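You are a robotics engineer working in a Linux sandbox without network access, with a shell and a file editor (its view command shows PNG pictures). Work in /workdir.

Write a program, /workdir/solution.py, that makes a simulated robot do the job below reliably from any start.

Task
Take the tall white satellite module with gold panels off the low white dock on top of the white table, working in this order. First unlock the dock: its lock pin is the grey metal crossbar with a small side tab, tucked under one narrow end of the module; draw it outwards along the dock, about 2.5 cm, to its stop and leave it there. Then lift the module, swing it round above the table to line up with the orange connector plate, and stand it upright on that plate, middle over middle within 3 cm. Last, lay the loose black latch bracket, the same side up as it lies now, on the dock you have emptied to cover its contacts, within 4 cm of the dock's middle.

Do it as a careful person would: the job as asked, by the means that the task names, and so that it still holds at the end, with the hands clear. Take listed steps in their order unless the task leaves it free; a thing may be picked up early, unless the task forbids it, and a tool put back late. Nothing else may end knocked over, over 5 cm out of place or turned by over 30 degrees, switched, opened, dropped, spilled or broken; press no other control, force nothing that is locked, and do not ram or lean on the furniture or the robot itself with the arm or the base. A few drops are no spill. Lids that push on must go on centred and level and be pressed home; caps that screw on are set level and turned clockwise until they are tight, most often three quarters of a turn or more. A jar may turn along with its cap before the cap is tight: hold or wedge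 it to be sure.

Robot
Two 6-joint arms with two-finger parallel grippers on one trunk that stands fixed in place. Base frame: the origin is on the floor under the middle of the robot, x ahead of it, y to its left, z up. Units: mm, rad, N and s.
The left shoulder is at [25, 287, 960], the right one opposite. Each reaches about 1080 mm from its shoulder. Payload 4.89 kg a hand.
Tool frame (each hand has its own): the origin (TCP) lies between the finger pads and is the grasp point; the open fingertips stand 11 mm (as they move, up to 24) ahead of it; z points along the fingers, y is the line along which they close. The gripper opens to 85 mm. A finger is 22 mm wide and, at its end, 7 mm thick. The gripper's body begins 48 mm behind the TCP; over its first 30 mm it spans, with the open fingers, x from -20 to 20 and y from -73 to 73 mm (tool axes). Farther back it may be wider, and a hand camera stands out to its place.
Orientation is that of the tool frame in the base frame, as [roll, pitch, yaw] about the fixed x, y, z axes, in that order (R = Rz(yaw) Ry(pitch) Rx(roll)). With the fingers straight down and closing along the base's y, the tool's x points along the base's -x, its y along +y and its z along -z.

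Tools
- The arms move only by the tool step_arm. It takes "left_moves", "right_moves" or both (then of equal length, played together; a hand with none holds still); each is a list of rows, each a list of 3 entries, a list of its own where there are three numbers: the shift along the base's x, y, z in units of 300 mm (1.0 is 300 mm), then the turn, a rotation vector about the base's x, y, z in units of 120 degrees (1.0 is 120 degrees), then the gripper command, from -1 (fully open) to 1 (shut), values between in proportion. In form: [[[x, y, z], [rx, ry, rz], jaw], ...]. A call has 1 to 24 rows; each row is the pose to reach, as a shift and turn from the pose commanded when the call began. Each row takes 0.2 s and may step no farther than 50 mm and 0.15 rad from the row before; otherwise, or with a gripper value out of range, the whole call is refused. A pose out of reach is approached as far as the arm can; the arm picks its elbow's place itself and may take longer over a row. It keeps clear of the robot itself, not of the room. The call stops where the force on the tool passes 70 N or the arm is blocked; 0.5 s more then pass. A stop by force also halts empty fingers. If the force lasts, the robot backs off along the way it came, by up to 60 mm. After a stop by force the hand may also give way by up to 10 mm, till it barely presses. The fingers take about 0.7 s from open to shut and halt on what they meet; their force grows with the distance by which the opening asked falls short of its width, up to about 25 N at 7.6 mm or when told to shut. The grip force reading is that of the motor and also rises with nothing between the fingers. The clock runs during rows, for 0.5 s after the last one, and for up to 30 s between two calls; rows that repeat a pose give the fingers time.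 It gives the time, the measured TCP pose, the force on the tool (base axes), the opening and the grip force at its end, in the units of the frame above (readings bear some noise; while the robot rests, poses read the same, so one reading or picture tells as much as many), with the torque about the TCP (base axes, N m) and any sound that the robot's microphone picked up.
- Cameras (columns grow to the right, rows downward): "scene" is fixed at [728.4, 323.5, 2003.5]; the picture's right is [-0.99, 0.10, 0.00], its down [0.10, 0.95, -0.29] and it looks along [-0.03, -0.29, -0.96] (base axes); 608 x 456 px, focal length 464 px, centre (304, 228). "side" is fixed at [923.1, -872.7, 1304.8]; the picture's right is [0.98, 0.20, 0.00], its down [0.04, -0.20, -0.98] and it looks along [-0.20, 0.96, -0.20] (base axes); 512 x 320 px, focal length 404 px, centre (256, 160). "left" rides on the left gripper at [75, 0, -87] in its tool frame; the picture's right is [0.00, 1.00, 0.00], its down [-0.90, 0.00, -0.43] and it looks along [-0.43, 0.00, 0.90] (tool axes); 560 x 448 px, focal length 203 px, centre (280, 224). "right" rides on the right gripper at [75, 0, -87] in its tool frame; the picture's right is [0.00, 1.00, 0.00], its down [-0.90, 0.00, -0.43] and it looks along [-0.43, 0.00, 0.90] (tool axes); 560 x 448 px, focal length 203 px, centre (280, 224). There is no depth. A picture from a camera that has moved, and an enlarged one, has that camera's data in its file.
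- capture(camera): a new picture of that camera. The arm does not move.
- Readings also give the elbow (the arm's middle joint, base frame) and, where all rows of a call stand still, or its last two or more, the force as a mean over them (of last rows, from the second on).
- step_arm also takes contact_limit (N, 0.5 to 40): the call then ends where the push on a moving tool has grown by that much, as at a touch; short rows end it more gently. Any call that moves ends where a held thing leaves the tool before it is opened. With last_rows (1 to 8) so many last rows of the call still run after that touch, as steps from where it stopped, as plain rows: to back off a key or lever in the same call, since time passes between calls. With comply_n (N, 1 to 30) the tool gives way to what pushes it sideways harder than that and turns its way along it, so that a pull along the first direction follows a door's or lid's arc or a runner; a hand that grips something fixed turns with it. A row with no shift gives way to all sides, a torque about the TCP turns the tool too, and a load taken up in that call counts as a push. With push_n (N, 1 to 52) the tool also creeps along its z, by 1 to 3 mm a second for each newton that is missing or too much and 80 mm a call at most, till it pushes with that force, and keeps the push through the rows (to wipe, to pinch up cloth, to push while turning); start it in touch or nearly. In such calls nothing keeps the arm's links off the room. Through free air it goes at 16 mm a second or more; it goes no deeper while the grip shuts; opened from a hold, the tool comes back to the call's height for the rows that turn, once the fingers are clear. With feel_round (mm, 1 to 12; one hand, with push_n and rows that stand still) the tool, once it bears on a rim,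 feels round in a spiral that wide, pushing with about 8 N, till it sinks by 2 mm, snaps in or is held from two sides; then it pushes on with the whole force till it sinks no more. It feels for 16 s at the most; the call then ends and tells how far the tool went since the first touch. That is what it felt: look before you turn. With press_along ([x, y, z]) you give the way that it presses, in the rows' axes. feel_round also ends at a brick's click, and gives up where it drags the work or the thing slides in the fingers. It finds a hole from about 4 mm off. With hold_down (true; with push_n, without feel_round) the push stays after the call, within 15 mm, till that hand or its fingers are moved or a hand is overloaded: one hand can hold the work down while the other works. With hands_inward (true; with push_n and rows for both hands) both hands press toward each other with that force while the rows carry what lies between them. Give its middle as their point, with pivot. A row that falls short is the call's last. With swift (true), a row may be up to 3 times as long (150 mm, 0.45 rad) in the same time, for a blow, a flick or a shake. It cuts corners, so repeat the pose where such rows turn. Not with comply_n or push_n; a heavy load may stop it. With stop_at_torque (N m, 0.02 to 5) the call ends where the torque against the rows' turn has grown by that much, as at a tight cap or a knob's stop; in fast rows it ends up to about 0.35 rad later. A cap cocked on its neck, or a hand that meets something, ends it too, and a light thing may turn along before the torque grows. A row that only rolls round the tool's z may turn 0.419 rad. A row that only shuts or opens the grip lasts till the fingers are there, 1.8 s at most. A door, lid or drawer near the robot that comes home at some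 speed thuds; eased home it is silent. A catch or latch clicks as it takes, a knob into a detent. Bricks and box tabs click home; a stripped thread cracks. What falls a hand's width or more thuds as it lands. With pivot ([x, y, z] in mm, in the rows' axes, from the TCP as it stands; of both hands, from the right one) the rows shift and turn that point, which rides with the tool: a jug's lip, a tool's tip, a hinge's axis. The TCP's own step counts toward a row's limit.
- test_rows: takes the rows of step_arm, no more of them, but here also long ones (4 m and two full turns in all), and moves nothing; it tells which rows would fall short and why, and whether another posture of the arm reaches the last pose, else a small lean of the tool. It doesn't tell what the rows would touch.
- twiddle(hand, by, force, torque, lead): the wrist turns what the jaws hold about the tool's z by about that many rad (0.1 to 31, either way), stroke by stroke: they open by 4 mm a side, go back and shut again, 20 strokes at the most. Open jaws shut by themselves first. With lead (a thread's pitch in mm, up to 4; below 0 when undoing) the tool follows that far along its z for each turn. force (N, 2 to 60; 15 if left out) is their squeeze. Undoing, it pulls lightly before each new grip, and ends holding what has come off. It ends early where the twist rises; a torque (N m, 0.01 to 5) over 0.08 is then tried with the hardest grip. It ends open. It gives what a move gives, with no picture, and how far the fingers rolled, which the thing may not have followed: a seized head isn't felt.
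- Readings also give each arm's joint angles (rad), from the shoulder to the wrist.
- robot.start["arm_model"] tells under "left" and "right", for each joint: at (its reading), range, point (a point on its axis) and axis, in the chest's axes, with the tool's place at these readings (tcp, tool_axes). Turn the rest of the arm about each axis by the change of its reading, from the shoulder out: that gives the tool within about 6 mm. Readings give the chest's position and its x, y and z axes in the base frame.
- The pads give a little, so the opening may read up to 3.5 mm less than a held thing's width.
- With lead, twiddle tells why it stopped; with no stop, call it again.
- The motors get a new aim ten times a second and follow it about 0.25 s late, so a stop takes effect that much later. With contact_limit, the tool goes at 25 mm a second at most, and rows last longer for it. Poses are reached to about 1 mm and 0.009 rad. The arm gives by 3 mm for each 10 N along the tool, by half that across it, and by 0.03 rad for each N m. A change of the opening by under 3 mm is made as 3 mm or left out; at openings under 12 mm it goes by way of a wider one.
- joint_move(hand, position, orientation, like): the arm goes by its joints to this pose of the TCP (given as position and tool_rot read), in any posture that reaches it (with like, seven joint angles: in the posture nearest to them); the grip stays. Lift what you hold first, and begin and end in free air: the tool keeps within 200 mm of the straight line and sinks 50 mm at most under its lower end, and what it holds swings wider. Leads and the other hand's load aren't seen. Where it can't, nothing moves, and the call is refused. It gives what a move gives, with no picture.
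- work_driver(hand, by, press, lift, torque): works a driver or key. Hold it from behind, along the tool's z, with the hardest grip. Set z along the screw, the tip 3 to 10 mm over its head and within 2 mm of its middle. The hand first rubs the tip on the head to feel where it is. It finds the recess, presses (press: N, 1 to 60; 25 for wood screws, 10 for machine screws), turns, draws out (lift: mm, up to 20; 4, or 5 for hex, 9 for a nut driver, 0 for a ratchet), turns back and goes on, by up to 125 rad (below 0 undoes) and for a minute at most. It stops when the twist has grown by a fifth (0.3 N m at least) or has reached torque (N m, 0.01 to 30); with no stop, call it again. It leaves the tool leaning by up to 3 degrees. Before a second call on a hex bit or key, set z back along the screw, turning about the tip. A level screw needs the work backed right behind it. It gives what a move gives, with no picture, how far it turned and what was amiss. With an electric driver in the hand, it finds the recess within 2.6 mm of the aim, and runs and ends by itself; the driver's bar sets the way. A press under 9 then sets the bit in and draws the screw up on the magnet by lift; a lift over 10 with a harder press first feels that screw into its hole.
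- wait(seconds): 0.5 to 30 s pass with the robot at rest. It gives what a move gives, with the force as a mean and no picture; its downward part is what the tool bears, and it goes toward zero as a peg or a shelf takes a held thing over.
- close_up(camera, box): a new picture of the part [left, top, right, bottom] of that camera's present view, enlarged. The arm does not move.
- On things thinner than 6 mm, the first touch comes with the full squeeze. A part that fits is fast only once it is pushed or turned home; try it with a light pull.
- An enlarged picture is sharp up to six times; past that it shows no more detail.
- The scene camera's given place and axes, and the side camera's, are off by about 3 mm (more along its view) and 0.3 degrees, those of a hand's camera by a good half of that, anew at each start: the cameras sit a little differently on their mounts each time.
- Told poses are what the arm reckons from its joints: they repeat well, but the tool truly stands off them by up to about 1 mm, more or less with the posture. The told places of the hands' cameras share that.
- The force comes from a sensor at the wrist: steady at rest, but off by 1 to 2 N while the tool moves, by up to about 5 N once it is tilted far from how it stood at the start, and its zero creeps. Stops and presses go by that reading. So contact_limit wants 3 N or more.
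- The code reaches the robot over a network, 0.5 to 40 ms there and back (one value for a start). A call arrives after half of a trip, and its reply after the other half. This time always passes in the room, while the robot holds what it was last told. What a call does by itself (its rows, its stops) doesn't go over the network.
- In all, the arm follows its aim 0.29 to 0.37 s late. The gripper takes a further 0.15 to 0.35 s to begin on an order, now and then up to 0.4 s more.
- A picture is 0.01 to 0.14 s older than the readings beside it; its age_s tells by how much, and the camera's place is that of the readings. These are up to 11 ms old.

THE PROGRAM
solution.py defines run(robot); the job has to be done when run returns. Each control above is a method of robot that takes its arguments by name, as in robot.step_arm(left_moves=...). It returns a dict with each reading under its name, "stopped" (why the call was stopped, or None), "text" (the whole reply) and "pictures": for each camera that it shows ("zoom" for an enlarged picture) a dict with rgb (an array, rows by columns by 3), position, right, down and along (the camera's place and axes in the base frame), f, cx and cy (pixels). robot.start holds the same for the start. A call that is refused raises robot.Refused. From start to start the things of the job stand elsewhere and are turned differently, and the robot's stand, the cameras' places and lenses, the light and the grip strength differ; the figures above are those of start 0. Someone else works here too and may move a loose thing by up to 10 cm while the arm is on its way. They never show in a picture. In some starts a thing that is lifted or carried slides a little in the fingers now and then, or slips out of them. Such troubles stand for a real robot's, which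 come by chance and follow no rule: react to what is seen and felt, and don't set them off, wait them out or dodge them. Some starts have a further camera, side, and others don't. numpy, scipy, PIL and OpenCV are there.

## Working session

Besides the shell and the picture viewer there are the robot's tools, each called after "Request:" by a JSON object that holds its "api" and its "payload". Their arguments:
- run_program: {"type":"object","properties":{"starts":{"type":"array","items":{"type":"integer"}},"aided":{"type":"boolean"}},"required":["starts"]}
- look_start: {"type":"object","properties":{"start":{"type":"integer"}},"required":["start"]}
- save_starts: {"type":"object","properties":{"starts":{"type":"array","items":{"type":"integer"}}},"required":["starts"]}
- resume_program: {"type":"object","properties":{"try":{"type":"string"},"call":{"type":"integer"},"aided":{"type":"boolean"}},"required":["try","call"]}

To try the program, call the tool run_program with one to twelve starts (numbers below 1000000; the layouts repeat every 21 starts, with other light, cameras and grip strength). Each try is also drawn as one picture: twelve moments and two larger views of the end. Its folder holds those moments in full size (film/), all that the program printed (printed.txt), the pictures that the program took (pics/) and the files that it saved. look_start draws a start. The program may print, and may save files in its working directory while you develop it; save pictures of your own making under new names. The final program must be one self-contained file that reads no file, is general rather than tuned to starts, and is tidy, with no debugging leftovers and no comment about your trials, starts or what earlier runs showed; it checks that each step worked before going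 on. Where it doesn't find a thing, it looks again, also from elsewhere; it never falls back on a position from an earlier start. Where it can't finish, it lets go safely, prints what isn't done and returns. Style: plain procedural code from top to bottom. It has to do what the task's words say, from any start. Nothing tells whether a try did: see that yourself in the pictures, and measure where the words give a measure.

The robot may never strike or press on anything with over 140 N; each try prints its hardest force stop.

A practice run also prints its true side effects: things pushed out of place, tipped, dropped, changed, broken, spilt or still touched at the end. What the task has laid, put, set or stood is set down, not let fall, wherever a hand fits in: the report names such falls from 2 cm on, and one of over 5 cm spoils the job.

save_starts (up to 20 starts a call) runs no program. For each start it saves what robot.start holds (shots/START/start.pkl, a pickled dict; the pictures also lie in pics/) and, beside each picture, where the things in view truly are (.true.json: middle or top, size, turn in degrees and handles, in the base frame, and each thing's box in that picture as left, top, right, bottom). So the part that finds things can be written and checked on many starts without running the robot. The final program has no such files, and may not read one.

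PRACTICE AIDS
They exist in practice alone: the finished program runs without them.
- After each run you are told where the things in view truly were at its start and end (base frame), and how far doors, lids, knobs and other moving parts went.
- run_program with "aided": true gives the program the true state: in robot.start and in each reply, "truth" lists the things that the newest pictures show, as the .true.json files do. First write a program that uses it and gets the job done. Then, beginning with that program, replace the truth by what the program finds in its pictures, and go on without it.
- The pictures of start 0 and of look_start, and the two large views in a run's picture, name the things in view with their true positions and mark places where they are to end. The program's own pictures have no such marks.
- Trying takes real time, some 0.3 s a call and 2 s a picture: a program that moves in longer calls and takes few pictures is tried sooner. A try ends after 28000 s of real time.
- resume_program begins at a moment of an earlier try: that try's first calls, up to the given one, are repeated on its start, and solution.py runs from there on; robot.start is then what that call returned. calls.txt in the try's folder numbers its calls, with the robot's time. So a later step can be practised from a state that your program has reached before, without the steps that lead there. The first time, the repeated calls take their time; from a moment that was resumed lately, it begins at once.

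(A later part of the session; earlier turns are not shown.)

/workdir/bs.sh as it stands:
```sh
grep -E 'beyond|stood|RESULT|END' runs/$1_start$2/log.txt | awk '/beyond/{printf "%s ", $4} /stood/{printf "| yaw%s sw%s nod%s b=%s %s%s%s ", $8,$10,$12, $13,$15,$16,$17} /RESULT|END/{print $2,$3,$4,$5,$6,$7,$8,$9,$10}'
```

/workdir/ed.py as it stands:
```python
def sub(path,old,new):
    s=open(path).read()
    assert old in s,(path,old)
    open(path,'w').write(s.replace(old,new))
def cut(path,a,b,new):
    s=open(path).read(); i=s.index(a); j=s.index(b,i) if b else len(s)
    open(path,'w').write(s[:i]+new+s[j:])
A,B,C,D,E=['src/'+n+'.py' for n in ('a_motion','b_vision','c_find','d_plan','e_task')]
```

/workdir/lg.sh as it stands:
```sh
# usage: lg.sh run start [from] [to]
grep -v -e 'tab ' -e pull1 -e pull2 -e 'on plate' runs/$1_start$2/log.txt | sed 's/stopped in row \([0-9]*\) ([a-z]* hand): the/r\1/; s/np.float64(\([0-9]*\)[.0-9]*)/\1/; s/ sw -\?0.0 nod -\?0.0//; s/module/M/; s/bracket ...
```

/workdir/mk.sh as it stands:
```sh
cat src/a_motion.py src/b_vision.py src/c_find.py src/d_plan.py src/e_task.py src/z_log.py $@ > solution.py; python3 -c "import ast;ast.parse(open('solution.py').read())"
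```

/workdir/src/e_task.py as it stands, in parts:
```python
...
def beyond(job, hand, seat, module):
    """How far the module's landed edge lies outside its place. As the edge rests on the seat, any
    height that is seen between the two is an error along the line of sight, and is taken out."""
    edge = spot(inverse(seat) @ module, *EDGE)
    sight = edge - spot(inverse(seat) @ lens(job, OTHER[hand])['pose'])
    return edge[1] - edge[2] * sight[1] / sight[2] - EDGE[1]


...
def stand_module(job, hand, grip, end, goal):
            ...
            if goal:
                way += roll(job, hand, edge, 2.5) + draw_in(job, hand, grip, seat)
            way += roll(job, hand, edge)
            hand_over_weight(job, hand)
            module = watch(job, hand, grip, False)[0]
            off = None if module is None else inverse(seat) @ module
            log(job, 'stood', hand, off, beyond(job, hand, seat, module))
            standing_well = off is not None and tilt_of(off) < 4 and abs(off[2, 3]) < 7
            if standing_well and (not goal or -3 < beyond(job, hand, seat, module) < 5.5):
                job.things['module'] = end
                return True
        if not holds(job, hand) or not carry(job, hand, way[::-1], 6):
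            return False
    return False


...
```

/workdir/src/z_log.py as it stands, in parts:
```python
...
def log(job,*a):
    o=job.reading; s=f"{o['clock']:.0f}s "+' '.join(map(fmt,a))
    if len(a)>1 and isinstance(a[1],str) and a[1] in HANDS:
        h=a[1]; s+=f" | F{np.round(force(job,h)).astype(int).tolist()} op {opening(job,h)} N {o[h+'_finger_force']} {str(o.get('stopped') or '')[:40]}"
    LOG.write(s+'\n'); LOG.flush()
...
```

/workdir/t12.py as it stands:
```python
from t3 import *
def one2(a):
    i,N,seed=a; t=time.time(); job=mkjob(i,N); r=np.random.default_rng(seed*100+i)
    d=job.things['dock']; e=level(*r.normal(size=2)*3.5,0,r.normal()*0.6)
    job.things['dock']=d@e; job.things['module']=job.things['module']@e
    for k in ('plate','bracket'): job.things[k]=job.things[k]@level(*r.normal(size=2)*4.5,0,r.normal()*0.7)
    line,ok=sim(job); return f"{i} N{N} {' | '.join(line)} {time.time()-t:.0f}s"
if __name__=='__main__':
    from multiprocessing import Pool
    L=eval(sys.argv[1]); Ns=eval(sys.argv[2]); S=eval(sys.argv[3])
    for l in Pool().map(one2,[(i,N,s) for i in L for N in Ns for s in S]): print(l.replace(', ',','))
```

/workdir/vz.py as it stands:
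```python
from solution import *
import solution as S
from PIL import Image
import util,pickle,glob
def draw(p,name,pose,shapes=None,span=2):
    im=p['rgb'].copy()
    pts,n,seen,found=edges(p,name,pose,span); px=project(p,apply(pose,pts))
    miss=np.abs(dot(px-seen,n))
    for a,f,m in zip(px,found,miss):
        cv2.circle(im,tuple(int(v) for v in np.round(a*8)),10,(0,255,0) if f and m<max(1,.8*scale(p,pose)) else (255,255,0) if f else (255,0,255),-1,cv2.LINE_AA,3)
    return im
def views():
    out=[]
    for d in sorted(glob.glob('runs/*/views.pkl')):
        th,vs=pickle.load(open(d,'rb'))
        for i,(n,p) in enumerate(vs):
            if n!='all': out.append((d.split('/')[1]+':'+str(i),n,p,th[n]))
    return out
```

Request:
{"api": "resume_program", "payload": {"try": "062_start369", "call": 85, "aided": true}}

```text
start 369: the program ran to its end; ended at 298 s after 38 calls; force stops 0; side effects: module tipped; module on the floor; module was dropped, not set down; picture: runs/071_start369/film.png
truly, at the start (base frame, mm): corner dock lock pin middle [859.0, -317.0, 985.0], slid to 26.0 (shut 0.0, open 26.0); satellite module middle [892.0, -260.0, 1100.0], turned -107.0 degrees; spare connector plate middle [740.0, 139.0, 942.0], turned 145.0 degrees; small latch bracket middle [739.0, -189.0, 930.0], turned -122.0 degrees; corner dock middle [892.0, -260.0, 956.0], turned -107.0 degrees
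truly, at the end (base frame, mm): corner dock lock pin middle [852.0, -342.0, 985.0], slid to -0.0 (shut 0.0, open 26.0); satellite module middle [206.0, 250.0, 83.0], turned 70.0 degrees; spare connector plate middle [749.0, 135.0, 942.0], turned 129.0 degrees; small latch bracket middle [739.0, -189.0, 930.0], turned -122.0 degrees; corner dock middle [892.0, -260.0, 956.0], turned -107.0 degrees
truly, parts that move: corner dock lock pin slides from 0 (shut) to 26 (open) mm: 26 at the start, -0 to 26 on the way, -0 at the end; corner dock contact block slides from 0 (shut) to 3 (open) mm: -0 at the start, -0 to -0 on the way, -0 at the end
```

```bash
cd /workdir; sh bs.sh 071 369
```

```text
7.00 7.40 5.00 2.70 | yaw0.5 sw0.1 nod-0.2] b=2.92 F[-2,2,-6] RESULT True ([-1.1, 4.0, 147.0], 0, 5.0, [740.0, 139.0,
RESULT open ([-1.1, 4.0, 147.0], 1, 5.0, [740.0, 139.0,
RESULT False ([-136.1, 20.3, 114.0], 22, 2.0, [748.0, 135.0,
END ([-77.7, 549.6, -859.0], 92, 121.0, [749.0, 135.0, 942.0])
```

```bash
cd /workdir; sh lg.sh 070 369; echo; sh lg.sh 071 369
```

```text
253s no viewpoint
253s RESULT False ([156.8, -68.4, 201.0], 9, -2.0, [740.0, 139.0, 942.0])
258s END ([107.7, -119.4, 103.0], 0, 3.0, [716.0, 173.0, 942.0])

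259s watch M R [812.2 -30.4 1021.9 yaw -37.1 sw 9.1 nod -2.1] 0.99 slid [-2.9 -2.2 -0.5] 0.50
259s watch plate R [736.7 137.9 921.2 yaw 144.8 sw -0.0 nod 0.1] 0.99
259s miss R [-156.7  116.   -32.9] 6.90 | F[-1, 1, -14] op 25.7 N 24.4 
264s watch M R [739.3 146.8 988.6 yaw -29.9 sw 9.2 nod -1.8] 0.98 slid [-3.7 -0.8 -0.6] 0.60
264s watch plate R [736.2 138.2 921.7 yaw 144.8] 1.00
264s miss R [ 1.6 -0.8  0.5] -0.30 | F[-1, 1, -14] op 25.7 N 25.1 
269s touch R -0.40 | F[-1, 2, -13] op 25.7 N 23.9 r11 forc
269s watch M R [738.6 146.4 976.8 yaw -29.9 sw 9.2 nod -1.8] 0.99 slid [-3.9 -0.8 -0.6] 0.60
272s rolled R | F[-2, 2, -8] op 25.7 N 24.7 
272s watch M R [738.0 145.8 968.4 yaw -29.7 sw 2.8 nod 0.1] 0.98 slid [-4.3 -0.9 -0.6] 0.80
272s beyond R 7.00 [-2.8  7.3 -0.4] | F[-2, 2, -8] op 25.7 N 24.7 
274s watch M R [738.0 145.9 968.1 yaw -29.6 sw 2.2 nod 0.1] 1.00 slid [-4.2 -0.7 -0.3] 0.50
274s beyond R 7.40 [-2.9  7.5 -0.2] | F[-1, 2, -8] op 25.7 N 25.1 
275s watch M R [738.2 143.3 967.9 yaw -29.5 sw 2.2 nod -0.1] 0.99 slid [-4.1 -0.8 -0.5] 0.30
275s beyond R 5.00 [-1.6  5.3 -0.3] | F[-1, 2, -10] op 25.7 N 24.8 
277s watch M R [737.3 141.2 967.9 yaw -29.5 sw 2.2 nod -0.1] 0.99 slid [-4.2 -0.8 -0.5] 0.20
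277s beyond R 2.70 [-1.2  3.1 -0.4] | F[-1, 3, -10] op 25.7 N 24.6 
280s rolled R | F[-2, 3, -7] op 25.7 N 24.7 
281s watch M R [737.4 141.2 966.0 yaw -29.8 sw 0.1 nod -0.2] 1.00 slid [-3.9 -0.5 -0.7] 0.40
281s stood R [-0.5 3.2 -0.2 yaw 0.5 sw 0.1 nod -0.2] 2.92 | F[-2, 2, -6] op 25.7 N 25.1 r6 force
281s RESULT True ([-1.1, 4.0, 147.0], 0, 5.0, [740.0, 139.0, 942.0])
283s RESULT open ([-1.1, 4.0, 147.0], 1, 5.0, [740.0, 139.0, 942.0])
290s watch M R [751.0 144.2 1000.6 yaw -31.4 sw 9.9 nod -2.8] 0.98 slid [-8.5  4.  -8.2] -0.70
290s watch plate R [742.9 150.9 921.6 yaw 131.2 sw -0.1 nod -0.0] 0.99
290s miss R [ 0.4  8.7 -9.5] -12.40 | F[-1, 2, -14] op 25.1 N 26.7 
293s watch M R [714.5 144.6 990.8 yaw -41.7 sw 18.4 nod 1.3] 0.98 slid [ -8.1   5.1 -12.2] 15.90
293s watch plate R [742.3 151.1 922.1 yaw 131.4 sw -0.0 nod -0.1] 1.00
293s miss R [17.7 34.3  6.6] -2.00 | F[-1, 1, -13] op 26.7 N 26.5 
295s    !! R 17.80 r5 held thing L the tool; the commanded pose is now the measured one [ 0.66  0.85  0.37  1.87  1.97 -1.72] | F[-1, 1, 0] op 0.0 N 21.5 stopped in 
295s RESULT False ([-136.1, 20.3, 114.0], 22, 2.0, [748.0, 135.0, 943.0])
296s    !! R 0.50 heard: thud, thud [ 0.66  0.86  0.36  1.87  1.97 -1.72] | F[0, 2, 0] op 48.0 N 0.1 
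298s END ([-77.7, 549.6, -859.0], 92, 121.0, [749.0, 135.0, 942.0])
```

```bash
cd /workdir; cat > /tmp/e.py <<'EOF'
from ed import *
sub(E, "-3 < beyond(job, hand, seat, module) < 5.5", "abs(beyond(job, hand, seat, module)) < 7")
EOF
python3 /tmp/e.py; sh mk.sh; OMP_NUM_THREADS=1 python3 t12.py 'range(21)' 23 2>&1 | cut -c1-200
```

```text
Traceback (most recent call last):
  File "/workdir/t12.py", line 10, in <module>
    L=eval(sys.argv[1]); Ns=eval(sys.argv[2]); S=eval(sys.argv[3])
                                                      ~~~~~~~~^^^
IndexError: list index out of range
```

```bash
cd /workdir; cat t12.py | head -40; time OMP_NUM_THREADS=1 python3 t12.py 'range(21)' '[23]' '[1]' 2>&1 | cut -c1-200
```

```text
from t3 import *
def one2(a):
    i,N,seed=a; t=time.time(); job=mkjob(i,N); r=np.random.default_rng(seed*100+i)
    d=job.things['dock']; e=level(*r.normal(size=2)*3.5,0,r.normal()*0.6)
    job.things['dock']=d@e; job.things['module']=job.things['module']@e
    for k in ('plate','bracket'): job.things[k]=job.things[k]@level(*r.normal(size=2)*4.5,0,r.normal()*0.7)
    line,ok=sim(job); return f"{i} N{N} {' | '.join(line)} {time.time()-t:.0f}s"
if __name__=='__main__':
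    from multiprocessing import Pool
    L=eval(sys.argv[1]); Ns=eval(sys.argv[2]); S=eval(sys.argv[3])
    for l in Pool().map(one2,[(i,N,s) for i in L for N in Ns for s in S]): print(l.replace(', ',','))
0 N23 m:r(30,-40,43,0) c90 ->(-140,-170,0) | m:l(30,0,0,0) c2 ->goal0 | b:r(32.5,0) c18 ->goal170 14s
1 N23 m:l(35,0,66,0) c41 ->goal0 | b:l(-35.0,0) c20 ->goal-170 12s
2 N23 m:r(30,-30,0,0) c63 ->(-270,-160,-30) | m:l(25,0,0,0) c1 ->goal0 | b:r(10.0,0) c1 ->goal-180 16s
3 N23 m:r(35,-50,66,0) c170 ->(-150,-220,30) | m:l(35,50,0,0) c43 ->goal0 | b:r(-52.5,0) c45 ->goal-10 14s
4 N23 m:r(25,-30,0,0) c66 ->(90,-220,0) | m:l(30,10,0,0) c3 ->goal0 | b:r(7.5,0) c1 ->goal-180 18s
5 N23 m:l(25,0,0,0) c1 ->goal0 | b:l(0.0,0) c0 ->goal-180 6s
6 N23 m:r(35,0,66,0) c41 ->goal0 | b:r(7.5,0) c1 ->goal-180 13s
7 N23 m:r(25,-20,0,0) c5 ->goal0 | b:r(0.0,0) c0 ->goal-180 11s
8 N23 m:l(25,30,0,0) c10 ->goal0 | b:l(0.0,55) c31 ->goal-180 10s
9 N23 m:r(30,-30,0,0) c11 ->goal0 | b:r(0.0,0) c0 ->goal-180 15s
10 N23 m:r(30,-40,59,0) c102 ->(180,-230,-10) | m:l(30,0,0,0) c2 ->goal0 | b:r(20.0,36) c42 ->goal0 14s
11 N23 m:l(25,-20,0,0) c5 ->goal0 | b:l(0.0,0) c0 ->goal-180 5s
12 N23 m:r(25,-30,0,0) c104 ->(190,-210,-140) | m:l(20,-50,0,0) c40 ->goal0 | b:r(2.5,0) c0 ->goal-180 40s
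13 N23 m:r(30,40,0,0) c58 ->goal175 | b:r(0.0,0) c0 ->goal-180 11s
14 N23 m:r(35,30,48,0) c81 ->goal-175 | b:r(0.0,0) c0 ->goal-180 26s
15 N23 m:r(35,-50,66,0) c178 ->(-260,-200,-40) | m:l(25,-30,0,0) c50 ->goal175 | b:r(-20.0,-55) c36 ->goal-180 22s
16 N23 m:r(30,-20,0,0) c57 ->(-230,-180,-50) | m:l(30,0,0,0) c2 ->goal0 | b:r(2.5,0) c0 ->goal-180 21s
17 N23 m:r(30,-20,0,0) c58 ->(-230,-220,-50) | m:l(30,0,0,0) c2 ->goal0 | b:r(0.0,0) c0 ->goal-180 21s
18 N23 m:l(30,0,0,0) c2 ->goal0 | b:l(0.0,0) c0 ->goal-180 8s
19 N23 m:l(30,0,97,0) c75 ->goal0 | b:l(-10.0,55) c32 ->goal-180 8s
20 N23 m:r(25,-30,0,0) c104 ->(-270,-160,-20) | m:l(30,10,0,0) c43 ->goal-175 | b:r(7.5,0) c1 ->goal-180 14s
real	2m50.428s
user	4m36.168s
sys	0m34.968s
```

Request:
{"api": "run_program", "payload": {"starts": [370,369,390,391,392,393,398,411,412,413,414,419]}}

```text
start 370: the program ran to its end; ended at 183 s after 86 calls; force stops 0; side effects: none; picture: runs/072_start370/film.png
truly, at the start (base frame, mm): corner dock lock pin middle [789.0, -529.0, 985.0], slid to 26.0 (shut 0.0, open 26.0); satellite module middle [822.0, -472.0, 1100.0], turned -107.0 degrees; spare connector plate middle [870.0, 78.0, 942.0], turned -178.0 degrees; small latch bracket middle [653.0, -285.0, 930.0], turned 127.0 degrees; corner dock middle [822.0, -472.0, 956.0], turned -107.0 degrees
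truly, at the end (base frame, mm): corner dock lock pin middle [781.0, -554.0, 985.0], slid to -0.0 (shut 0.0, open 26.0); satellite module middle [868.0, 82.0, 1089.0], turned -3.0 degrees; spare connector plate middle [870.0, 78.0, 942.0], turned -178.0 degrees; small latch bracket middle [818.0, -471.0, 1005.0], turned 73.0 degrees; corner dock middle [822.0, -472.0, 956.0], turned -107.0 degrees
truly, parts that move: corner dock lock pin slides from 0 (shut) to 26 (open) mm: 26 at the start, -0 to 26 on the way, -0 at the end; corner dock contact block slides from 0 (shut) to 3 (open) mm: -0 at the start, -0 to -0 on the way, -0 at the end

start 369: the program ran to its end; ended at 305 s after 121 calls; force stops 0; side effects: none; picture: runs/072_start369/film.png
truly, at the start (base frame, mm): corner dock lock pin middle [859.0, -317.0, 985.0], slid to 26.0 (shut 0.0, open 26.0); satellite module middle [892.0, -260.0, 1100.0], turned -107.0 degrees; spare connector plate middle [740.0, 139.0, 942.0], turned 145.0 degrees; small latch bracket middle [739.0, -189.0, 930.0], turned -122.0 degrees; corner dock middle [892.0, -260.0, 956.0], turned -107.0 degrees
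truly, at the end (base frame, mm): corner dock lock pin middle [852.0, -342.0, 985.0], slid to -0.0 (shut 0.0, open 26.0); satellite module middle [742.0, 143.0, 1089.0], turned -30.0 degrees; spare connector plate middle [740.0, 139.0, 942.0], turned 145.0 degrees; small latch bracket middle [891.0, -262.0, 1005.0], turned 73.0 degrees; corner dock middle [892.0, -260.0, 956.0], turned -107.0 degrees
truly, parts that move: corner dock lock pin slides from 0 (shut) to 26 (open) mm: 26 at the start, -0 to 26 on the way, -0 at the end; corner dock contact block slides from 0 (shut) to 3 (open) mm: -0 at the start, -0 to 1.3 on the way, -0 at the end

start 390: the program crashed; ended at 231 s after 105 calls; force stops 0; side effects: none; picture: runs/072_start390/film.png
truly, at the start (base frame, mm): corner dock lock pin middle [860.0, -317.0, 985.0], slid to 26.0 (shut 0.0, open 26.0); satellite module middle [893.0, -259.0, 1100.0], turned -107.0 degrees; spare connector plate middle [740.0, 140.0, 942.0], turned 145.0 degrees; small latch bracket middle [739.0, -189.0, 930.0], turned -122.0 degrees; corner dock middle [893.0, -259.0, 956.0], turned -107.0 degrees
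truly, at the end (base frame, mm): corner dock lock pin middle [852.0, -342.0, 985.0], slid to -0.0 (shut 0.0, open 26.0); satellite module middle [734.0, 128.0, 1080.0], turned -29.0 degrees; spare connector plate middle [737.0, 137.0, 942.0], turned 146.0 degrees; small latch bracket middle [739.0, -189.0, 930.0], turned -122.0 degrees; corner dock middle [893.0, -259.0, 956.0], turned -107.0 degrees
truly, parts that move: corner dock lock pin slides from 0 (shut) to 26 (open) mm: 26 at the start, -0 to 26 on the way, -0 at the end; corner dock contact block slides from 0 (shut) to 3 (open) mm: -0 at the start, -0 to -0 on the way, -0 at the end
Traceback (most recent call last):
  File "solution.py", line 1333, in run
    steps[0][0](job)
    ~~~~~~~~~~~^^^^^
  File "solution.py", line 1226, in move_module
    if not held or stand_module(job, hand, grip, end, goal) or not holds(job, hand):
                   ~~~~~~~~~~~~^^^^^^^^^^^^^^^^^^^^^^^^^^^^
  File "solution.py", line 1189, in stand_module
    log(job, 'stood', hand, off, beyond(job, hand, seat, module))
                                 ~~~~~~^^^^^^^^^^^^^^^^^^^^^^^^^
  File "solution.py", line 1137, in beyond
    edge = spot(inverse(seat) @ module, *EDGE)
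                ~~~~~~~~~~~~~~^~~~~~~~
ValueError: matmul: Input operand 1 does not have enough dimensions (has 0, gufunc core with signature (n?,k),(k,m?)->(n?,m?) requires 1)

start 391: the program ran to its end; ended at 194 s after 91 calls; force stops 0; side effects: none; picture: runs/072_start391/film.png
truly, at the start (base frame, mm): corner dock lock pin middle [789.0, -529.0, 985.0], slid to 26.0 (shut 0.0, open 26.0); satellite module middle [822.0, -472.0, 1100.0], turned -107.0 degrees; spare connector plate middle [870.0, 78.0, 942.0], turned -178.0 degrees; small latch bracket middle [653.0, -285.0, 930.0], turned 127.0 degrees; corner dock middle [822.0, -472.0, 956.0], turned -107.0 degrees
truly, at the end (base frame, mm): corner dock lock pin middle [781.0, -554.0, 985.0], slid to -0.0 (shut 0.0, open 26.0); satellite module middle [868.0, 82.0, 1089.0], turned -3.0 degrees; spare connector plate middle [870.0, 78.0, 942.0], turned -178.0 degrees; small latch bracket middle [825.0, -470.0, 1005.0], turned 73.0 degrees; corner dock middle [822.0, -472.0, 956.0], turned -107.0 degrees
truly, parts that move: corner dock lock pin slides from 0 (shut) to 26 (open) mm: 26 at the start, -0 to 26 on the way, -0 at the end; corner dock contact block slides from 0 (shut) to 3 (open) mm: -0 at the start, -0 to -0 on the way, -0 at the end

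start 392: the program ran to its end; ended at 192 s after 89 calls; force stops 0; side effects: none; picture: runs/072_start392/film.png
truly, at the start (base frame, mm): corner dock lock pin middle [860.0, -600.0, 985.0], slid to 26.0 (shut 0.0, open 26.0); satellite module middle [893.0, -542.0, 1100.0], turned -107.0 degrees; spare connector plate middle [853.0, 0.0, 942.0], turned 137.0 degrees; small latch bracket middle [682.0, -434.0, 930.0], turned 137.0 degrees; corner dock middle [893.0, -542.0, 956.0], turned -107.0 degrees
truly, at the end (base frame, mm): corner dock lock pin middle [852.0, -625.0, 985.0], slid to -0.0 (shut 0.0, open 26.0); satellite module middle [857.0, 3.0, 1089.0], turned -38.0 degrees; spare connector plate middle [854.0, 0.0, 942.0], turned 137.0 degrees; small latch bracket middle [893.0, -543.0, 1005.0], turned 73.0 degrees; corner dock middle [893.0, -542.0, 956.0], turned -107.0 degrees
truly, parts that move: corner dock lock pin slides from 0 (shut) to 26 (open) mm: 26 at the start, -0 to 26 on the way, -0 at the end; corner dock contact block slides from 0 (shut) to 3 (open) mm: -0 at the start, -0 to -0 on the way, -0 at the end

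start 393: the program ran to its end; ended at 272 s after 120 calls; force stops 0; side effects: none; picture: runs/072_start393/film.png
truly, at the start (base frame, mm): corner dock lock pin middle [1001.0, -246.0, 985.0], slid to 26.0 (shut 0.0, open 26.0); satellite module middle [1034.0, -189.0, 1100.0], turned -107.0 degrees; spare connector plate middle [942.0, 350.0, 942.0], turned 40.0 degrees; small latch bracket middle [813.0, -115.0, 930.0], turned 178.0 degrees; corner dock middle [1034.0, -189.0, 956.0], turned -107.0 degrees
truly, at the end (base frame, mm): corner dock lock pin middle [993.0, -271.0, 985.0], slid to -0.0 (shut 0.0, open 26.0); satellite module middle [943.0, 346.0, 1089.0], turned -135.0 degrees; spare connector plate middle [942.0, 350.0, 942.0], turned 40.0 degrees; small latch bracket middle [1033.0, -188.0, 1005.0], turned 73.0 degrees; corner dock middle [1034.0, -189.0, 956.0], turned -107.0 degrees
truly, parts that move: corner dock lock pin slides from 0 (shut) to 26 (open) mm: 26 at the start, -0 to 26 on the way, -0 at the end; corner dock contact block slides from 0 (shut) to 3 (open) mm: -0 at the start, -0 to 1.3 on the way, -0 at the end

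start 398: the program ran to its end; ended at 301 s after 130 calls; force stops 0; side effects: none; picture: runs/072_start398/film.png
truly, at the start (base frame, mm): corner dock lock pin middle [859.0, -246.0, 985.0], slid to 26.0 (shut 0.0, open 26.0); satellite module middle [892.0, -189.0, 1100.0], turned -107.0 degrees; spare connector plate middle [902.0, 402.0, 942.0], turned 103.0 degrees; small latch bracket middle [740.0, -175.0, 930.0], turned 110.0 degrees; corner dock middle [892.0, -189.0, 956.0], turned -107.0 degrees
truly, at the end (base frame, mm): corner dock lock pin middle [852.0, -271.0, 985.0], slid to -0.0 (shut 0.0, open 26.0); satellite module middle [905.0, 399.0, 1089.0], turned -82.0 degrees; spare connector plate middle [902.0, 402.0, 942.0], turned 103.0 degrees; small latch bracket middle [893.0, -186.0, 1005.0], turned 73.0 degrees; corner dock middle [892.0, -189.0, 956.0], turned -107.0 degrees
truly, parts that move: corner dock lock pin slides from 0 (shut) to 26 (open) mm: 26 at the start, -0 to 26 on the way, -0 at the end; corner dock contact block slides from 0 (shut) to 3 (open) mm: -0 at the start, -0 to 1.6 on the way, -0 at the end

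start 411: the program ran to its end; ended at 252 s after 121 calls; force stops 0; side effects: none; picture: runs/072_start411/film.png
truly, at the start (base frame, mm): corner dock lock pin middle [860.0, -317.0, 985.0], slid to 26.0 (shut 0.0, open 26.0); satellite module middle [893.0, -259.0, 1100.0], turned -107.0 degrees; spare connector plate middle [740.0, 140.0, 942.0], turned 145.0 degrees; small latch bracket middle [739.0, -189.0, 930.0], turned -122.0 degrees; corner dock middle [893.0, -259.0, 956.0], turned -107.0 degrees
truly, at the end (base frame, mm): corner dock lock pin middle [852.0, -342.0, 985.0], slid to -0.0 (shut 0.0, open 26.0); satellite module middle [745.0, 145.0, 1089.0], turned -41.0 degrees; spare connector plate middle [744.0, 138.0, 942.0], turned 145.0 degrees; small latch bracket middle [894.0, -260.0, 1005.0], turned 72.0 degrees; corner dock middle [893.0, -259.0, 956.0], turned -107.0 degrees
truly, parts that move: corner dock lock pin slides from 0 (shut) to 26 (open) mm: 26 at the start, -0 to 26 on the way, -0 at the end; corner dock contact block slides from 0 (shut) to 3 (open) mm: -0 at the start, -0 to -0 on the way, -0 at the end

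start 412: the program ran to its end; ended at 205 s after 68 calls; force stops 0; side effects: module tipped; spare plate was pushed out of place; module was dropped, not set down; picture: runs/072_start412/film.png
truly, at the start (base frame, mm): corner dock lock pin middle [789.0, -529.0, 985.0], slid to 26.0 (shut 0.0, open 26.0); satellite module middle [822.0, -472.0, 1100.0], turned -107.0 degrees; spare connector plate middle [870.0, 78.0, 942.0], turned -178.0 degrees; small latch bracket middle [653.0, -285.0, 930.0], turned 127.0 degrees; corner dock middle [822.0, -472.0, 956.0], turned -107.0 degrees
truly, at the end (base frame, mm): corner dock lock pin middle [781.0, -554.0, 985.0], slid to -0.0 (shut 0.0, open 26.0); satellite module middle [782.0, -113.0, 982.0], turned -3.0 degrees; spare connector plate middle [883.0, 131.0, 942.0], turned 167.0 degrees; small latch bracket middle [653.0, -285.0, 930.0], turned 127.0 degrees; corner dock middle [822.0, -472.0, 956.0], turned -107.0 degrees
truly, parts that move: corner dock lock pin slides from 0 (shut) to 26 (open) mm: 26 at the start, -0 to 26 on the way, -0 at the end
Stopped: the module was not found. Not done: stand the module on the plate; lay the bracket on the dock; check that the module still stands on the plate

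start 413: the program ran to its end; ended at 191 s after 86 calls; force stops 0; side effects: none; picture: runs/072_start413/film.png
truly, at the start (base frame, mm): corner dock lock pin middle [860.0, -600.0, 985.0], slid to 26.0 (shut 0.0, open 26.0); satellite module middle [893.0, -542.0, 1100.0], turned -107.0 degrees; spare connector plate middle [853.0, 0.0, 942.0], turned 137.0 degrees; small latch bracket middle [682.0, -434.0, 930.0], turned 137.0 degrees; corner dock middle [893.0, -542.0, 956.0], turned -107.0 degrees
truly, at the end (base frame, mm): corner dock lock pin middle [852.0, -625.0, 985.0], slid to -0.0 (shut 0.0, open 26.0); satellite module middle [855.0, 3.0, 1089.0], turned -48.0 degrees; spare connector plate middle [853.0, 0.0, 942.0], turned 137.0 degrees; small latch bracket middle [894.0, -542.0, 1005.0], turned 73.0 degrees; corner dock middle [893.0, -542.0, 956.0], turned -107.0 degrees
truly, parts that move: corner dock lock pin slides from 0 (shut) to 26 (open) mm: 26 at the start, -0 to 26 on the way, -0 at the end; corner dock contact block slides from 0 (shut) to 3 (open) mm: -0 at the start, -0 to -0 on the way, -0 at the end

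start 414: the program ran to its end; ended at 342 s after 147 calls; force stops 0; side effects: none; picture: runs/072_start414/film.png
truly, at the start (base frame, mm): corner dock lock pin middle [1001.0, -246.0, 985.0], slid to 26.0 (shut 0.0, open 26.0); satellite module middle [1034.0, -189.0, 1100.0], turned -107.0 degrees; spare connector plate middle [942.0, 350.0, 942.0], turned 40.0 degrees; small latch bracket middle [813.0, -115.0, 930.0], turned 178.0 degrees; corner dock middle [1034.0, -189.0, 956.0], turned -107.0 degrees
truly, at the end (base frame, mm): corner dock lock pin middle [993.0, -271.0, 985.0], slid to -0.0 (shut 0.0, open 26.0); satellite module middle [940.0, 344.0, 1089.0], turned -145.0 degrees; spare connector plate middle [942.0, 349.0, 942.0], turned 41.0 degrees; small latch bracket middle [1036.0, -187.0, 1005.0], turned 73.0 degrees; corner dock middle [1034.0, -189.0, 956.0], turned -107.0 degrees
truly, parts that move: corner dock lock pin slides from 0 (shut) to 26 (open) mm: 26 at the start, -0 to 26 on the way, -0 at the end; corner dock contact block slides from 0 (shut) to 3 (open) mm: -0 at the start, -0 to -0 on the way, -0 at the end

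start 419: the program ran to its end; ended at 259 s after 115 calls; force stops 0; side effects: none; picture: runs/072_start419/film.png
truly, at the start (base frame, mm): corner dock lock pin middle [860.0, -246.0, 985.0], slid to 26.0 (shut 0.0, open 26.0); satellite module middle [892.0, -189.0, 1100.0], turned -107.0 degrees; spare connector plate middle [901.0, 403.0, 942.0], turned 103.0 degrees; small latch bracket middle [740.0, -174.0, 930.0], turned 110.0 degrees; corner dock middle [892.0, -189.0, 956.0], turned -107.0 degrees
truly, at the end (base frame, mm): corner dock lock pin middle [852.0, -271.0, 985.0], slid to -0.0 (shut 0.0, open 26.0); satellite module middle [907.0, 402.0, 1089.0], turned -82.0 degrees; spare connector plate middle [902.0, 403.0, 942.0], turned 104.0 degrees; small latch bracket middle [893.0, -186.0, 1005.0], turned 73.0 degrees; corner dock middle [892.0, -189.0, 956.0], turned -107.0 degrees
truly, parts that move: corner dock lock pin slides from 0 (shut) to 26 (open) mm: 26 at the start, -0 to 26 on the way, -0 at the end; corner dock contact block slides from 0 (shut) to 3 (open) mm: -0 at the start, -0 to 1.6 on the way, -0 at the end
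```

```bash
cd /workdir; for s in 370 369 391 392 393 398 411 413 414 419; do echo -n "$s: "; sh bs.sh 072 $s; echo; done; sh lg.sh 072 390 | tail -28; echo; sh lg.sh 072 412 | sed -n '4,30p'
```

```text
370: 8.50 7.20 5.80 2.30 | yaw-0.0 sw-0.5 nod-0.1] b=3.94 F[1,1,-4] 
369: | yaw-0.2 sw0.4 nod0.1] b=-4.88 F[-1,4,-7] 9.50 7.00 4.00 2.40 | yaw0.4 sw-0.2 nod0.0] b=4.31 F[1,4,-6] 
391: 12.10 11.80 7.40 6.00 3.70 | yaw0.0 sw-0.2 nod-0.0] b=3.81 F[1,2,-5] 
392: 7.50 5.90 2.80 | yaw0.3 sw-0.1 nod-0.3] b=3.77 F[0,2,-6] 
393: | yaw0.2 sw-0.1 nod-0.0] b=0.01 F[2,-1,-7] 8.40 7.10 5.20 2.80 | yaw-0.7 sw-0.1 nod-0.2] b=3.46 F[0,0,-10] 
398: 10.60 8.70 5.60 1.50 | yaw-0.0 sw-0.1 nod-0.1] b=2.34 F[0,-1,-6] 
411: 8.80 8.00 3.30 | yaw0.2 sw-0.7 nod-0.1] b=8.97 F[3,2,-10] 8.50 6.90 1.50 | yaw0.1 sw-0.7 nod-0.2] b=7.39 F[2,3,-10] 7.40 3.60 | yaw-0.8 sw-0.3 nod-0.2] b=6.43 F[2,1,-9] 
413: 6.80 5.50 2.60 | yaw0.1 sw-0.2 nod-0.1] b=3.58 F[1,0,-9] 
414: | yaw0.5 sw-0.1 nod0.0] b=3.14 F[0,0,-8] 6.60 5.70 1.60 | yaw-0.2 sw0.0 nod-0.1] b=0.41 F[0,-2,-11] 
419: | yaw0.0 sw-0.2 nod-0.0] b=8.57 F[-1,3,-8] 9.00 5.00 2.70 | yaw0.0 sw-0.4 nod-0.2] b=5.98 F[3,-1,-9] 
204s touch R -3.00 | F[0, 1, -11] op 26.0 N 21.0 r17 forc
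204s watch M R [747.4 146.2 973.3 yaw -30.4 sw 13.1 nod 1.3] 0.94 slid [  2.5   7.7 -12.7] 6.00
207s rolled R | F[1, -1, -2] op 26.0 N 21.6 
207s watch M R [747.3 146.3 963.1 yaw -30.6 sw 2.0 nod 0.2] 0.91 slid [  3.    7.6 -13.6] 5.60
207s beyond R 9.60 [ 0.9 10.  -0.6] | F[1, -1, -2] op 26.0 N 21.6 
208s watch M R [747.2 146.5 962.6 yaw -30.8 sw 1.4 nod 0.2] 0.92 slid [  2.9   7.3 -13.7] 4.80
208s beyond R 9.70 [ 0.9 10.1 -0.5] | F[-1, 0, -2] op 26.0 N 21.1 
210s watch M R [747.2 146.5 962.0 yaw -30.8 sw 0.9 nod 0.1] 0.91 slid [  2.6   7.3 -13.8] 4.10
210s beyond R 9.70 [ 0.9 10.1 -0.6] | F[-1, 1, -4] op 26.0 N 21.1 
211s watch M R [747.2 146.3 961.6 yaw -30.6 sw 0.5 nod 0.1] 0.92 slid [  2.7   7.7 -13.7] 3.70
211s beyond R 9.50 [ 0.9 10.  -0.6] | F[-1, 2, -7] op 26.0 N 20.5 
213s watch M R [747.1 145.6 961.5 yaw -30.5] 0.94 slid [  2.6   7.2 -13.8] 3.10
213s beyond R 9.20 [ 1.   9.3 -0.2] | F[0, 3, -8] op 26.0 N 20.7 
214s watch M R [747.0 145.5 960.8 yaw -30.9 sw -0.6 nod 0.1] 0.98 slid [  3.2   7.3 -14.4] 1.90
214s beyond R 8.90 [ 1.3  9.2 -0.4] | F[0, 1, -9] op 25.7 N 20.0 
216s watch M R [747.2 146.0 960.5 yaw -31.4 sw -1.4 nod 0.1] 0.98 slid [  2.2   7.4 -17.5] 1.60
216s beyond R 9.70 [1.7 9.7 0. ] | F[-1, 1, -3] op 23.6 N 20.3 
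218s watch M R [748.7 146.9 959.4 yaw -31.7 sw -2.1 nod 0.0] 0.99 slid [  2.8   8.  -18.1] 0.60
218s beyond R 11.00 [ 2.8 11.2 -0.4] | F[-1, 2, -6] op 23.1 N 19.3 
219s watch M R [748.6 146.9 959.7 yaw -31.9 sw -2.6 nod 0.0] 0.99 slid [  2.1   7.5 -17.8] 0.10
219s beyond R 11.40 [ 2.9 11.1  0.4] | F[0, 2, -8] op 23.1 N 19.4 
220s watch M R [749.0 147.3 959.3 yaw -32.0 sw -3.3 nod 0.1] 0.97 slid [  1.7   7.8 -18.9] -0.40
220s beyond R 12.10 [ 3.2 11.6  0.6] | F[0, 2, -8] op 22.4 N 17.1 
222s    !! R 8.40 r3 held thing L the tool; the commanded pose is now the measured one [ 0.65  0.48  1.16  2.45  2.04 -1.94] | F[0, 1, 0] op 0.0 N 17.8 stopped in ro
222s watch M R [750.7 150.4 955.8 yaw -30.6 sw -11.8 nod -0.4] 0.67 slid [  1.3 -19.8 -40.3] -8.00
222s beyond R 17.90 [ 1.6 14.1  5. ] | F[0, 1, 0] op 0.0 N 17.8 r3 held 
229s rolled R | F[0, 1, 0] op 0.0 N 17.7 
231s watch M R [730.9 117.4 933.2 yaw -48.3 sw 7.0 nod 6.2] 0.26 slid [ 21.2 -29.2 -62.6] -0.60

13s inspect M R [823.8 -472.7 973.8 yaw -107.4 sw 0.4 nod -0.0] 1.00
34s inspect M R [823.6 -473.4 974.3 yaw -107.6 sw 0.3 nod -0.2] 0.96
38s sighting plate scene [871.2 79.8 920.0 yaw -178.3] 0.99
38s plan (49, [('r', (25, 30, 0, 0))]) 1 [871.2 79.8 964.5 yaw -3.3]
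53s narrow R | F[-3, 2, -1] op 27.9 N 1.4 
56s deep R 0.80 | F[-3, 2, 1] op 28.3 N 1.6 r14 forc
57s bar shut R -0.40 | F[-3, 2, 2] op 24.8 N 36.8 
85s release R | F[-1, 1, -1] op 0.0 N 27.9 r14 held
97s sighting M scene [621.4 204.7 975.0 yaw -134.8] 0.33
97s sighting M scene [618.6 203.7 964.0 yaw -134.6] 0.31
131s sighting M R [491.0 -64.3 938.6 yaw 45.5 sw 1.0 nod -0.1] 0.52
131s sighting M R [487.3 -66.0 939.2 yaw 45.9 sw 0.5 nod 0.9] 0.51
148s sighting M L [487.7 253.8 947.0 yaw -134.8] 0.53
148s sighting M L [500.4 212.3 1008.3 yaw -134.6 sw -9.2 nod -8.3] 0.52
171s sighting M L [646.3 621.1 1051.7 yaw -130.7 sw -17.3 nod 27.7] 0.47
171s sighting M L [715.3 731.5 984.7 yaw 42.1 sw 3.0 nod -16.6] 0.46
204s STOPPED the M was not found
```

```bash
cd /workdir; cat > slips.py <<'EOF'
import glob,re,sys
seen={}
for d in sorted(glob.glob('runs/0[3-9]*_start*')):
    try: L=open(d+'/log.txt').read().split('\n')
    except: continue
    if not any('tab' in l for l in L): continue
    s=int(d.split('start')[1]); ev=[]; t0=None; kind=None
    for l in L:
        m=re.match(r'(\d+)s ',l)
        if not m: continue
        t=int(m.group(1))
        if 'bar shut' in l: t0=t; kind='M'
        if 'waist shut' in l: t0=t; kind='B'
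        if 'held' in l and t0 is not None and kind: ev.append(f'{kind}+{t-t0}'); kind=None
    seen.setdefault(s,[]).append((d[5:8],ev,'STOP' if any('STOPPED' in l for l in L) else ''))
print(len(seen))
for s,v in seen.items():
    if any(e for _,e,_ in v): print(s,v)
EOF
python3 slips.py; sh lg.sh 072 390 | head -32 | tail -26
```

```text
70
190 [('030', [], ''), ('035', [], ''), ('036', ['M+134'], ''), ('037', [], ''), ('038', [], 'STOP'), ('039', [], ''), ('040', [], ''), ('041', [], '')]
320 [('031', ['M+2', 'M+2'], ''), ('032', ['B+10'], '')]
322 [('031', [], ''), ('032', ['B+2', 'B+2', 'B+4', 'B+2', 'B+1', 'B+10'], '')]
327 [('031', ['B+14'], 'STOP')]
315 [('033', ['M+3'], '')]
324 [('034', ['M+3'], 'STOP'), ('038', [], ''), ('041', [], '')]
329 [('034', ['M+6'], 'STOP'), ('038', [], ''), ('041', ['M+4'], 'STOP')]
330 [('034', ['M+13'], 'STOP'), ('038', ['M+51', 'M+19'], 'STOP'), ('041', ['M+15'], ''), ('054', ['M+12', 'M+87'], 'STOP'), ('060', ['M+21'], '')]
331 [('034', ['M+6'], 'STOP'), ('038', ['M+4'], '')]
334 [('034', [], 'STOP'), ('038', ['B+13', 'B+4', 'B+8'], ''), ('060', ['B+6', 'B+7'], '')]
5 [('041', ['M+6'], '')]
339 [('048', [], 'STOP'), ('049', ['B+3'], ''), ('060', [], '')]
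342 [('048', ['B+9'], '')]
343 [('048', ['B+5'], '')]
344 [('048', [], ''), ('054', ['M+36'], 'STOP'), ('060', [], 'STOP'), ('062', [], '')]
345 [('048', ['B+1', 'B+4'], '')]
348 [('049', [], ''), ('054', ['M+67', 'M+5'], 'STOP'), ('060', [], '')]
350 [('049', ['M+10'], 'STOP'), ('054', ['M+35', 'M+52'], 'STOP'), ('060', [], '')]
351 [('049', ['M+10'], 'STOP'), ('054', ['M+3', 'M+92', 'M+38', 'B+3', 'B+6', 'B+8'], 'STOP'), ('060', ['M+23', 'B+5'], '')]
353 [('049', ['M+7'], 'STOP'), ('054', ['M+4'], '')]
354 [('049', ['M+9', 'M+10'], ''), ('054', ['B+7'], '')]
372 [('049', ['M+4'], '')]
358 [('054', ['M+4'], '')]
359 [('054', ['B+4'], '')]
361 [('054', ['M+11'], 'STOP'), ('060', ['B+1'], '')]
364 [('062', ['B+1', 'B+2', 'B+2'], '')]
369 [('062', ['M+4', 'M+127'], 'STOP'), ('072', [], '')]
390 [('072', ['M+64'], '')]
398 [('072', ['M+31', 'M+6'], '')]
412 [('072', ['M+28'], 'STOP')]
414 [('072', ['M+6'], '')]
39s plan (115, [('r', (30, -20, 0, 0)), ('r', (30, 40, 0, 0))]) None [636.7 -306.2 920.0 yaw -37.3]
78s narrow R | F[-1, 1, 1] op 28.1 N 0.0 
81s deep R 1.50 | F[0, 1, 2] op 28.4 N 1.3 r15 forc
82s bar shut R 0.00 | F[-3, 1, 3] op 26.0 N 21.2 
108s watch M R [617.7 -322.5 963.2 yaw -36.9 sw 17.6 nod 1.7] 0.90 slid [ 1.2  2.5 -7.5] 6.10
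108s miss R [  6.1  27.  -10.6] -0.40 | F[1, 1, -13] op 26.4 N 22.1 
109s watch M R [638.9 -303.5 952.3 yaw -36.8 sw 17.6 nod 1.8] 0.89 slid [ 1.1  2.4 -7.5] 6.10
109s miss R [ 0.8 -1.   0.3] -0.50 | F[2, 1, -13] op 26.4 N 21.7 
115s touch R -0.60 | F[1, 1, -13] op 26.4 N 21.6 r12 forc
115s watch M R [638.9 -304.0 937.5 yaw -36.9 sw 17.5 nod 1.7] 0.91 slid [ 1.2  2.5 -8. ] 6.00
120s rolled R | F[3, 0, -5] op 26.4 N 21.1 
122s watch M R [634.3 -307.1 920.0 yaw -37.3 sw 0.8 nod 0.1] 1.00 slid [-0.5  3.7 -7.2] 7.20
122s stood R [-1.4 -2.1 0.0 yaw -0.1 sw 0.8 nod 0.1] -1.28 | F[2, 1, -6] op 26.4 N 21.7 r5 force
122s release R | F[2, 1, -6] op 26.4 N 21.7 r5 force
132s inspect M R [633.7 -306.1 918.4 yaw -36.7 sw 0.3 nod -0.2] 1.00
136s sighting plate scene [737.7 142.0 920.0 yaw 144.6] 0.86
136s plan (57, [('r', (30, 40, 0, 0))]) 2 [737.7 142.0 964.5 yaw -30.4]
153s narrow R | F[0, 1, 1] op 28.7 N 0.1 
157s deep R 1.40 | F[0, 0, 2] op 29.6 N 2.1 r14 forc
158s bar shut R 0.00 | F[-2, -1, 3] op 26.0 N 21.7 
193s watch M R [729.2 128.7 1000.4 yaw -30.9 sw 16.6 nod 1.0] 0.97 slid [  3.2   7.4 -12.7] 5.20
193s watch plate R [742.3 137.5 916.5 yaw 144.1 sw -0.6 nod 0.0] 0.72
193s miss R [  7.   24.1 -10.8] -0.10 | F[0, 0, -13] op 26.0 N 21.0 
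195s watch M R [753.1 160.9 989.3 yaw -30.6 sw 12.8 nod 1.2] 0.96 slid [  2.6   7.5 -12.3] 5.40
195s watch plate R [741.4 138.0 917.1 yaw 143.9 sw -0.5 nod -0.0] 0.75
195s miss R [  2.4 -16.8  -2. ] -0.40 | F[0, 1, -13] op 26.0 N 20.7 
```

```bash
cd /workdir; sh lg.sh 072 398 | grep -v -e watch -e miss -e narrow -e deep | sed -n 4,30p; grep -E " (5[6-9]|[678][0-9])\.[0-9] s" runs/072_start412/calls.txt; ls runs/072_start412/film
```

```text
13s inspect M R [892.9 -186.6 976.3 yaw -106.8 sw 0.1 nod 0.1] 0.96
35s inspect M R [892.1 -187.5 976.7 yaw -107.3 sw 0.3 nod -0.0] 0.90
40s sighting plate scene [900.7 398.0 920.0 yaw 103.5] 0.97
40s plan (94, [('r', (30, -10, 0, 0)), ('l', (25, 0, 0, 0))]) None [789.0 126.7 920.0 yaw -86.8]
61s bar shut R -0.10 | F[-2, -1, 4] op 25.9 N 29.5 
92s release R | F[-1, 0, -1] op 14.3 N 1.2 r20 held
103s sighting M scene [768.1 120.3 920.0 yaw -79.1] 0.95
112s inspect M L [766.8 123.7 923.0 yaw -79.2 sw -0.1 nod 0.1] 1.00
116s sighting plate scene [900.8 398.4 920.0 yaw 103.5] 0.95
116s plan (40, [('l', (25, 0, 0, 0))]) 1 [900.8 398.4 964.5 yaw -81.5]
137s bar shut L -0.70 | F[3, 2, 5] op 24.5 N 31.1 
143s release L | F[0, 0, 0] op 0.0 N 22.0 r3 held t
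150s sighting M scene [745.1 114.2 920.0 yaw -80.7] 0.94
157s inspect M L [744.2 118.4 922.7 yaw -80.8 sw 0.2 nod 0.2] 0.98
161s sighting plate scene [900.8 398.5 920.0 yaw 103.5] 0.94
161s plan (40, [('l', (25, 0, 0, 0))]) 1 [900.8 398.5 964.5 yaw -81.5]
180s bar shut L -0.70 | F[1, 0, 3] op 24.5 N 30.7 
216s touch L -1.00 | F[0, 0, -11] op 24.5 N 30.7 r16 force
218s rolled L | F[1, 1, -9] op 24.5 N 30.6 
218s beyond L 10.60 [ 2.  11.  -0.2] | F[1, 1, -9] op 24.5 N 30.6 
220s beyond L 8.70 [ 2.6  9.2 -0.3] | F[1, 0, -10] op 24.5 N 30.6 
221s beyond L 5.60 [ 3.5  5.8 -0.2] | F[0, 0, -9] op 24.5 N 30.9 
223s beyond L 1.50 [ 1.5  2.3 -0.5] | F[1, 0, -10] op 24.5 N 30.9 
226s rolled L | F[0, 0, -6] op 24.5 N 30.5 
227s stood L [1.8 2.0 0.1 yaw -0.0 sw -0.1 nod -0.1] 2.34 | F[0, -1, -6] op 24.5 N 30.2 r7 force 
227s release L | F[0, -1, -6] op 24.5 N 30.2 r7 force 
243s inspect M L [902.1 400.2 966.3 yaw -81.6 sw 0.7 nod 0.7] 1.00
37 57.3 s step_arm
38 61.2 s step_arm
39 67.4 s step_arm
40 73.0 s step_arm
41 79.6 s step_arm
42 85.3 s step_arm
43 87.6 s step_arm
44 89.4 s step_arm
00_0s.png
01_6s.png
02_10s.png
03_21s.png
04_32s.png
05_48s.png
06_61s.png
07_80s.png
08_94s.png
09_131s.png
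10_171s.png
11_205s.png
```

View /workdir/runs/072_start412/film.png

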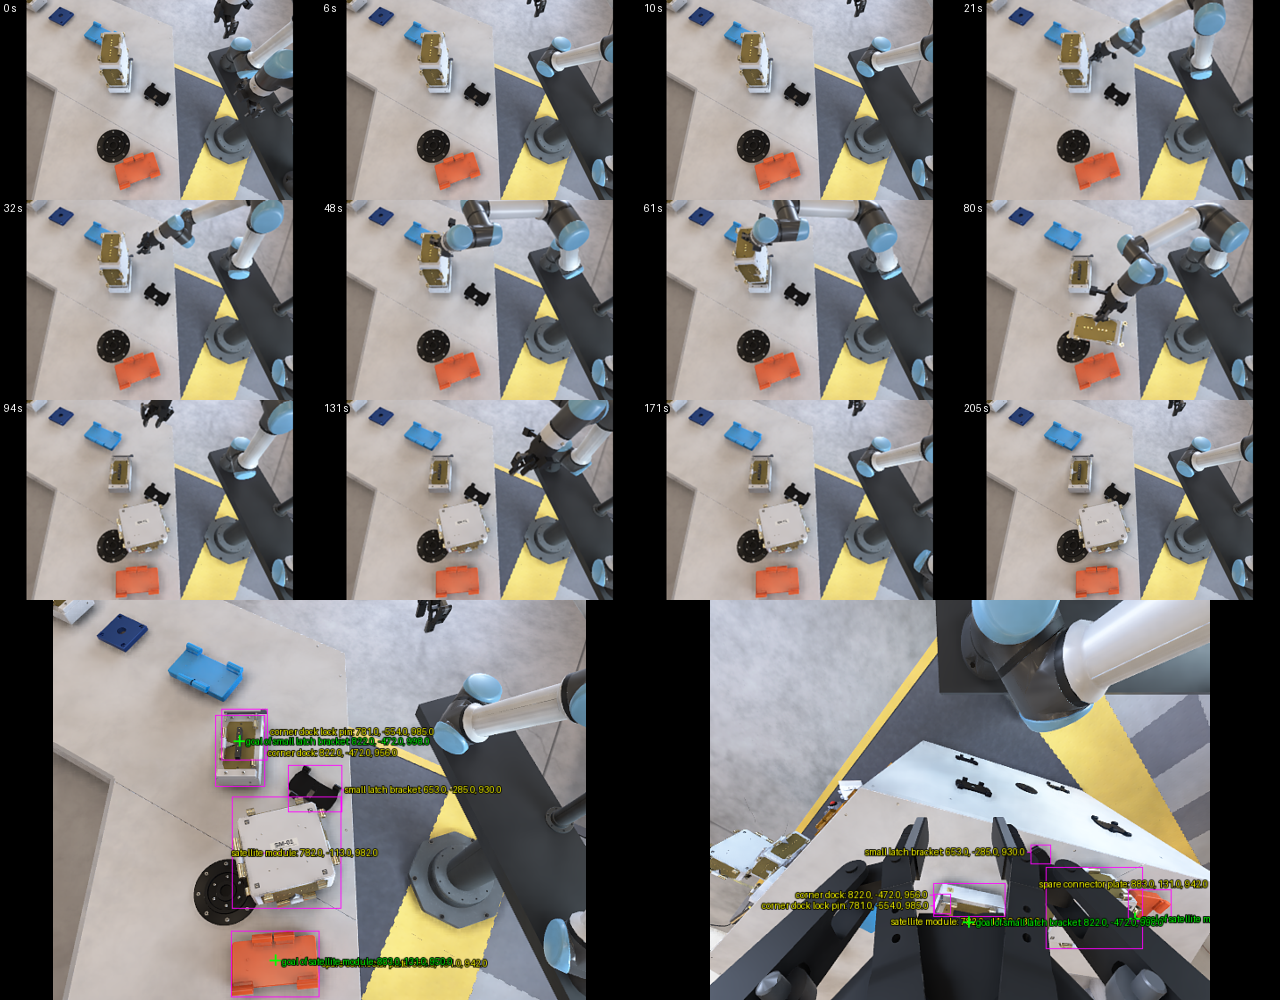

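```bash
cd /workdir; cat t3.py | head -70
```

```text
from vz import *
import time,sys
NAMES={'module':'satellite module','dock':'corner dock','plate':'spare connector plate','bracket':'small latch bracket'}
def mkjob(i,N=21):
    s=util.start(i); T=util.truth(i)
    job=begin(SimpleNamespace(start=s,capture=lambda camera:s))
    job.things={k:level(*T[n]['centre'][:2],T[n]['foot_top_z'][0],T[n]['yaw']) for k,n in NAMES.items()}
    job.grips={'module':module_grips(N),'bracket':bracket_grips()}
    clutter(job); return job
def sim(job):
    line=[]; ok=True
    for name,ref,G in (('module','plate',SEATS),('bracket','dock',BEDS)):
        for leg in range(3):
            try: hand,grip,end,goal=plan(job,name,[(job.things[ref]@p,c) for p,c in G])
            except Trouble as e: line.append('NO '+name); return line,False
            rel=inverse(job.things['dock'])@end
            line.append(f"{name[0]}:{hand[0]}{grip.label} c{job.note[0]:.0f} ->"+(f"goal{wrap(yaw_of(G[goal][0])):.0f}" if goal is not None else f"({rel[0,3]:.0f},{rel[1,3]:.0f},{yaw_of(rel):.0f})"))
            job.things[name]=end
            if goal is not None: break
    return line,True
def one(a):
    t=time.time(); line,ok=sim(mkjob(*a)); return f"{a[0]} {' | '.join(line)} {time.time()-t:.0f}s"
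if __name__=='__main__':
    from multiprocessing import Pool
    for N in map(float,sys.argv[1:] or [21]):
        print('N',N)
        for l in Pool().map(one,[(i,N) for i in range(21)]): print(l)
```

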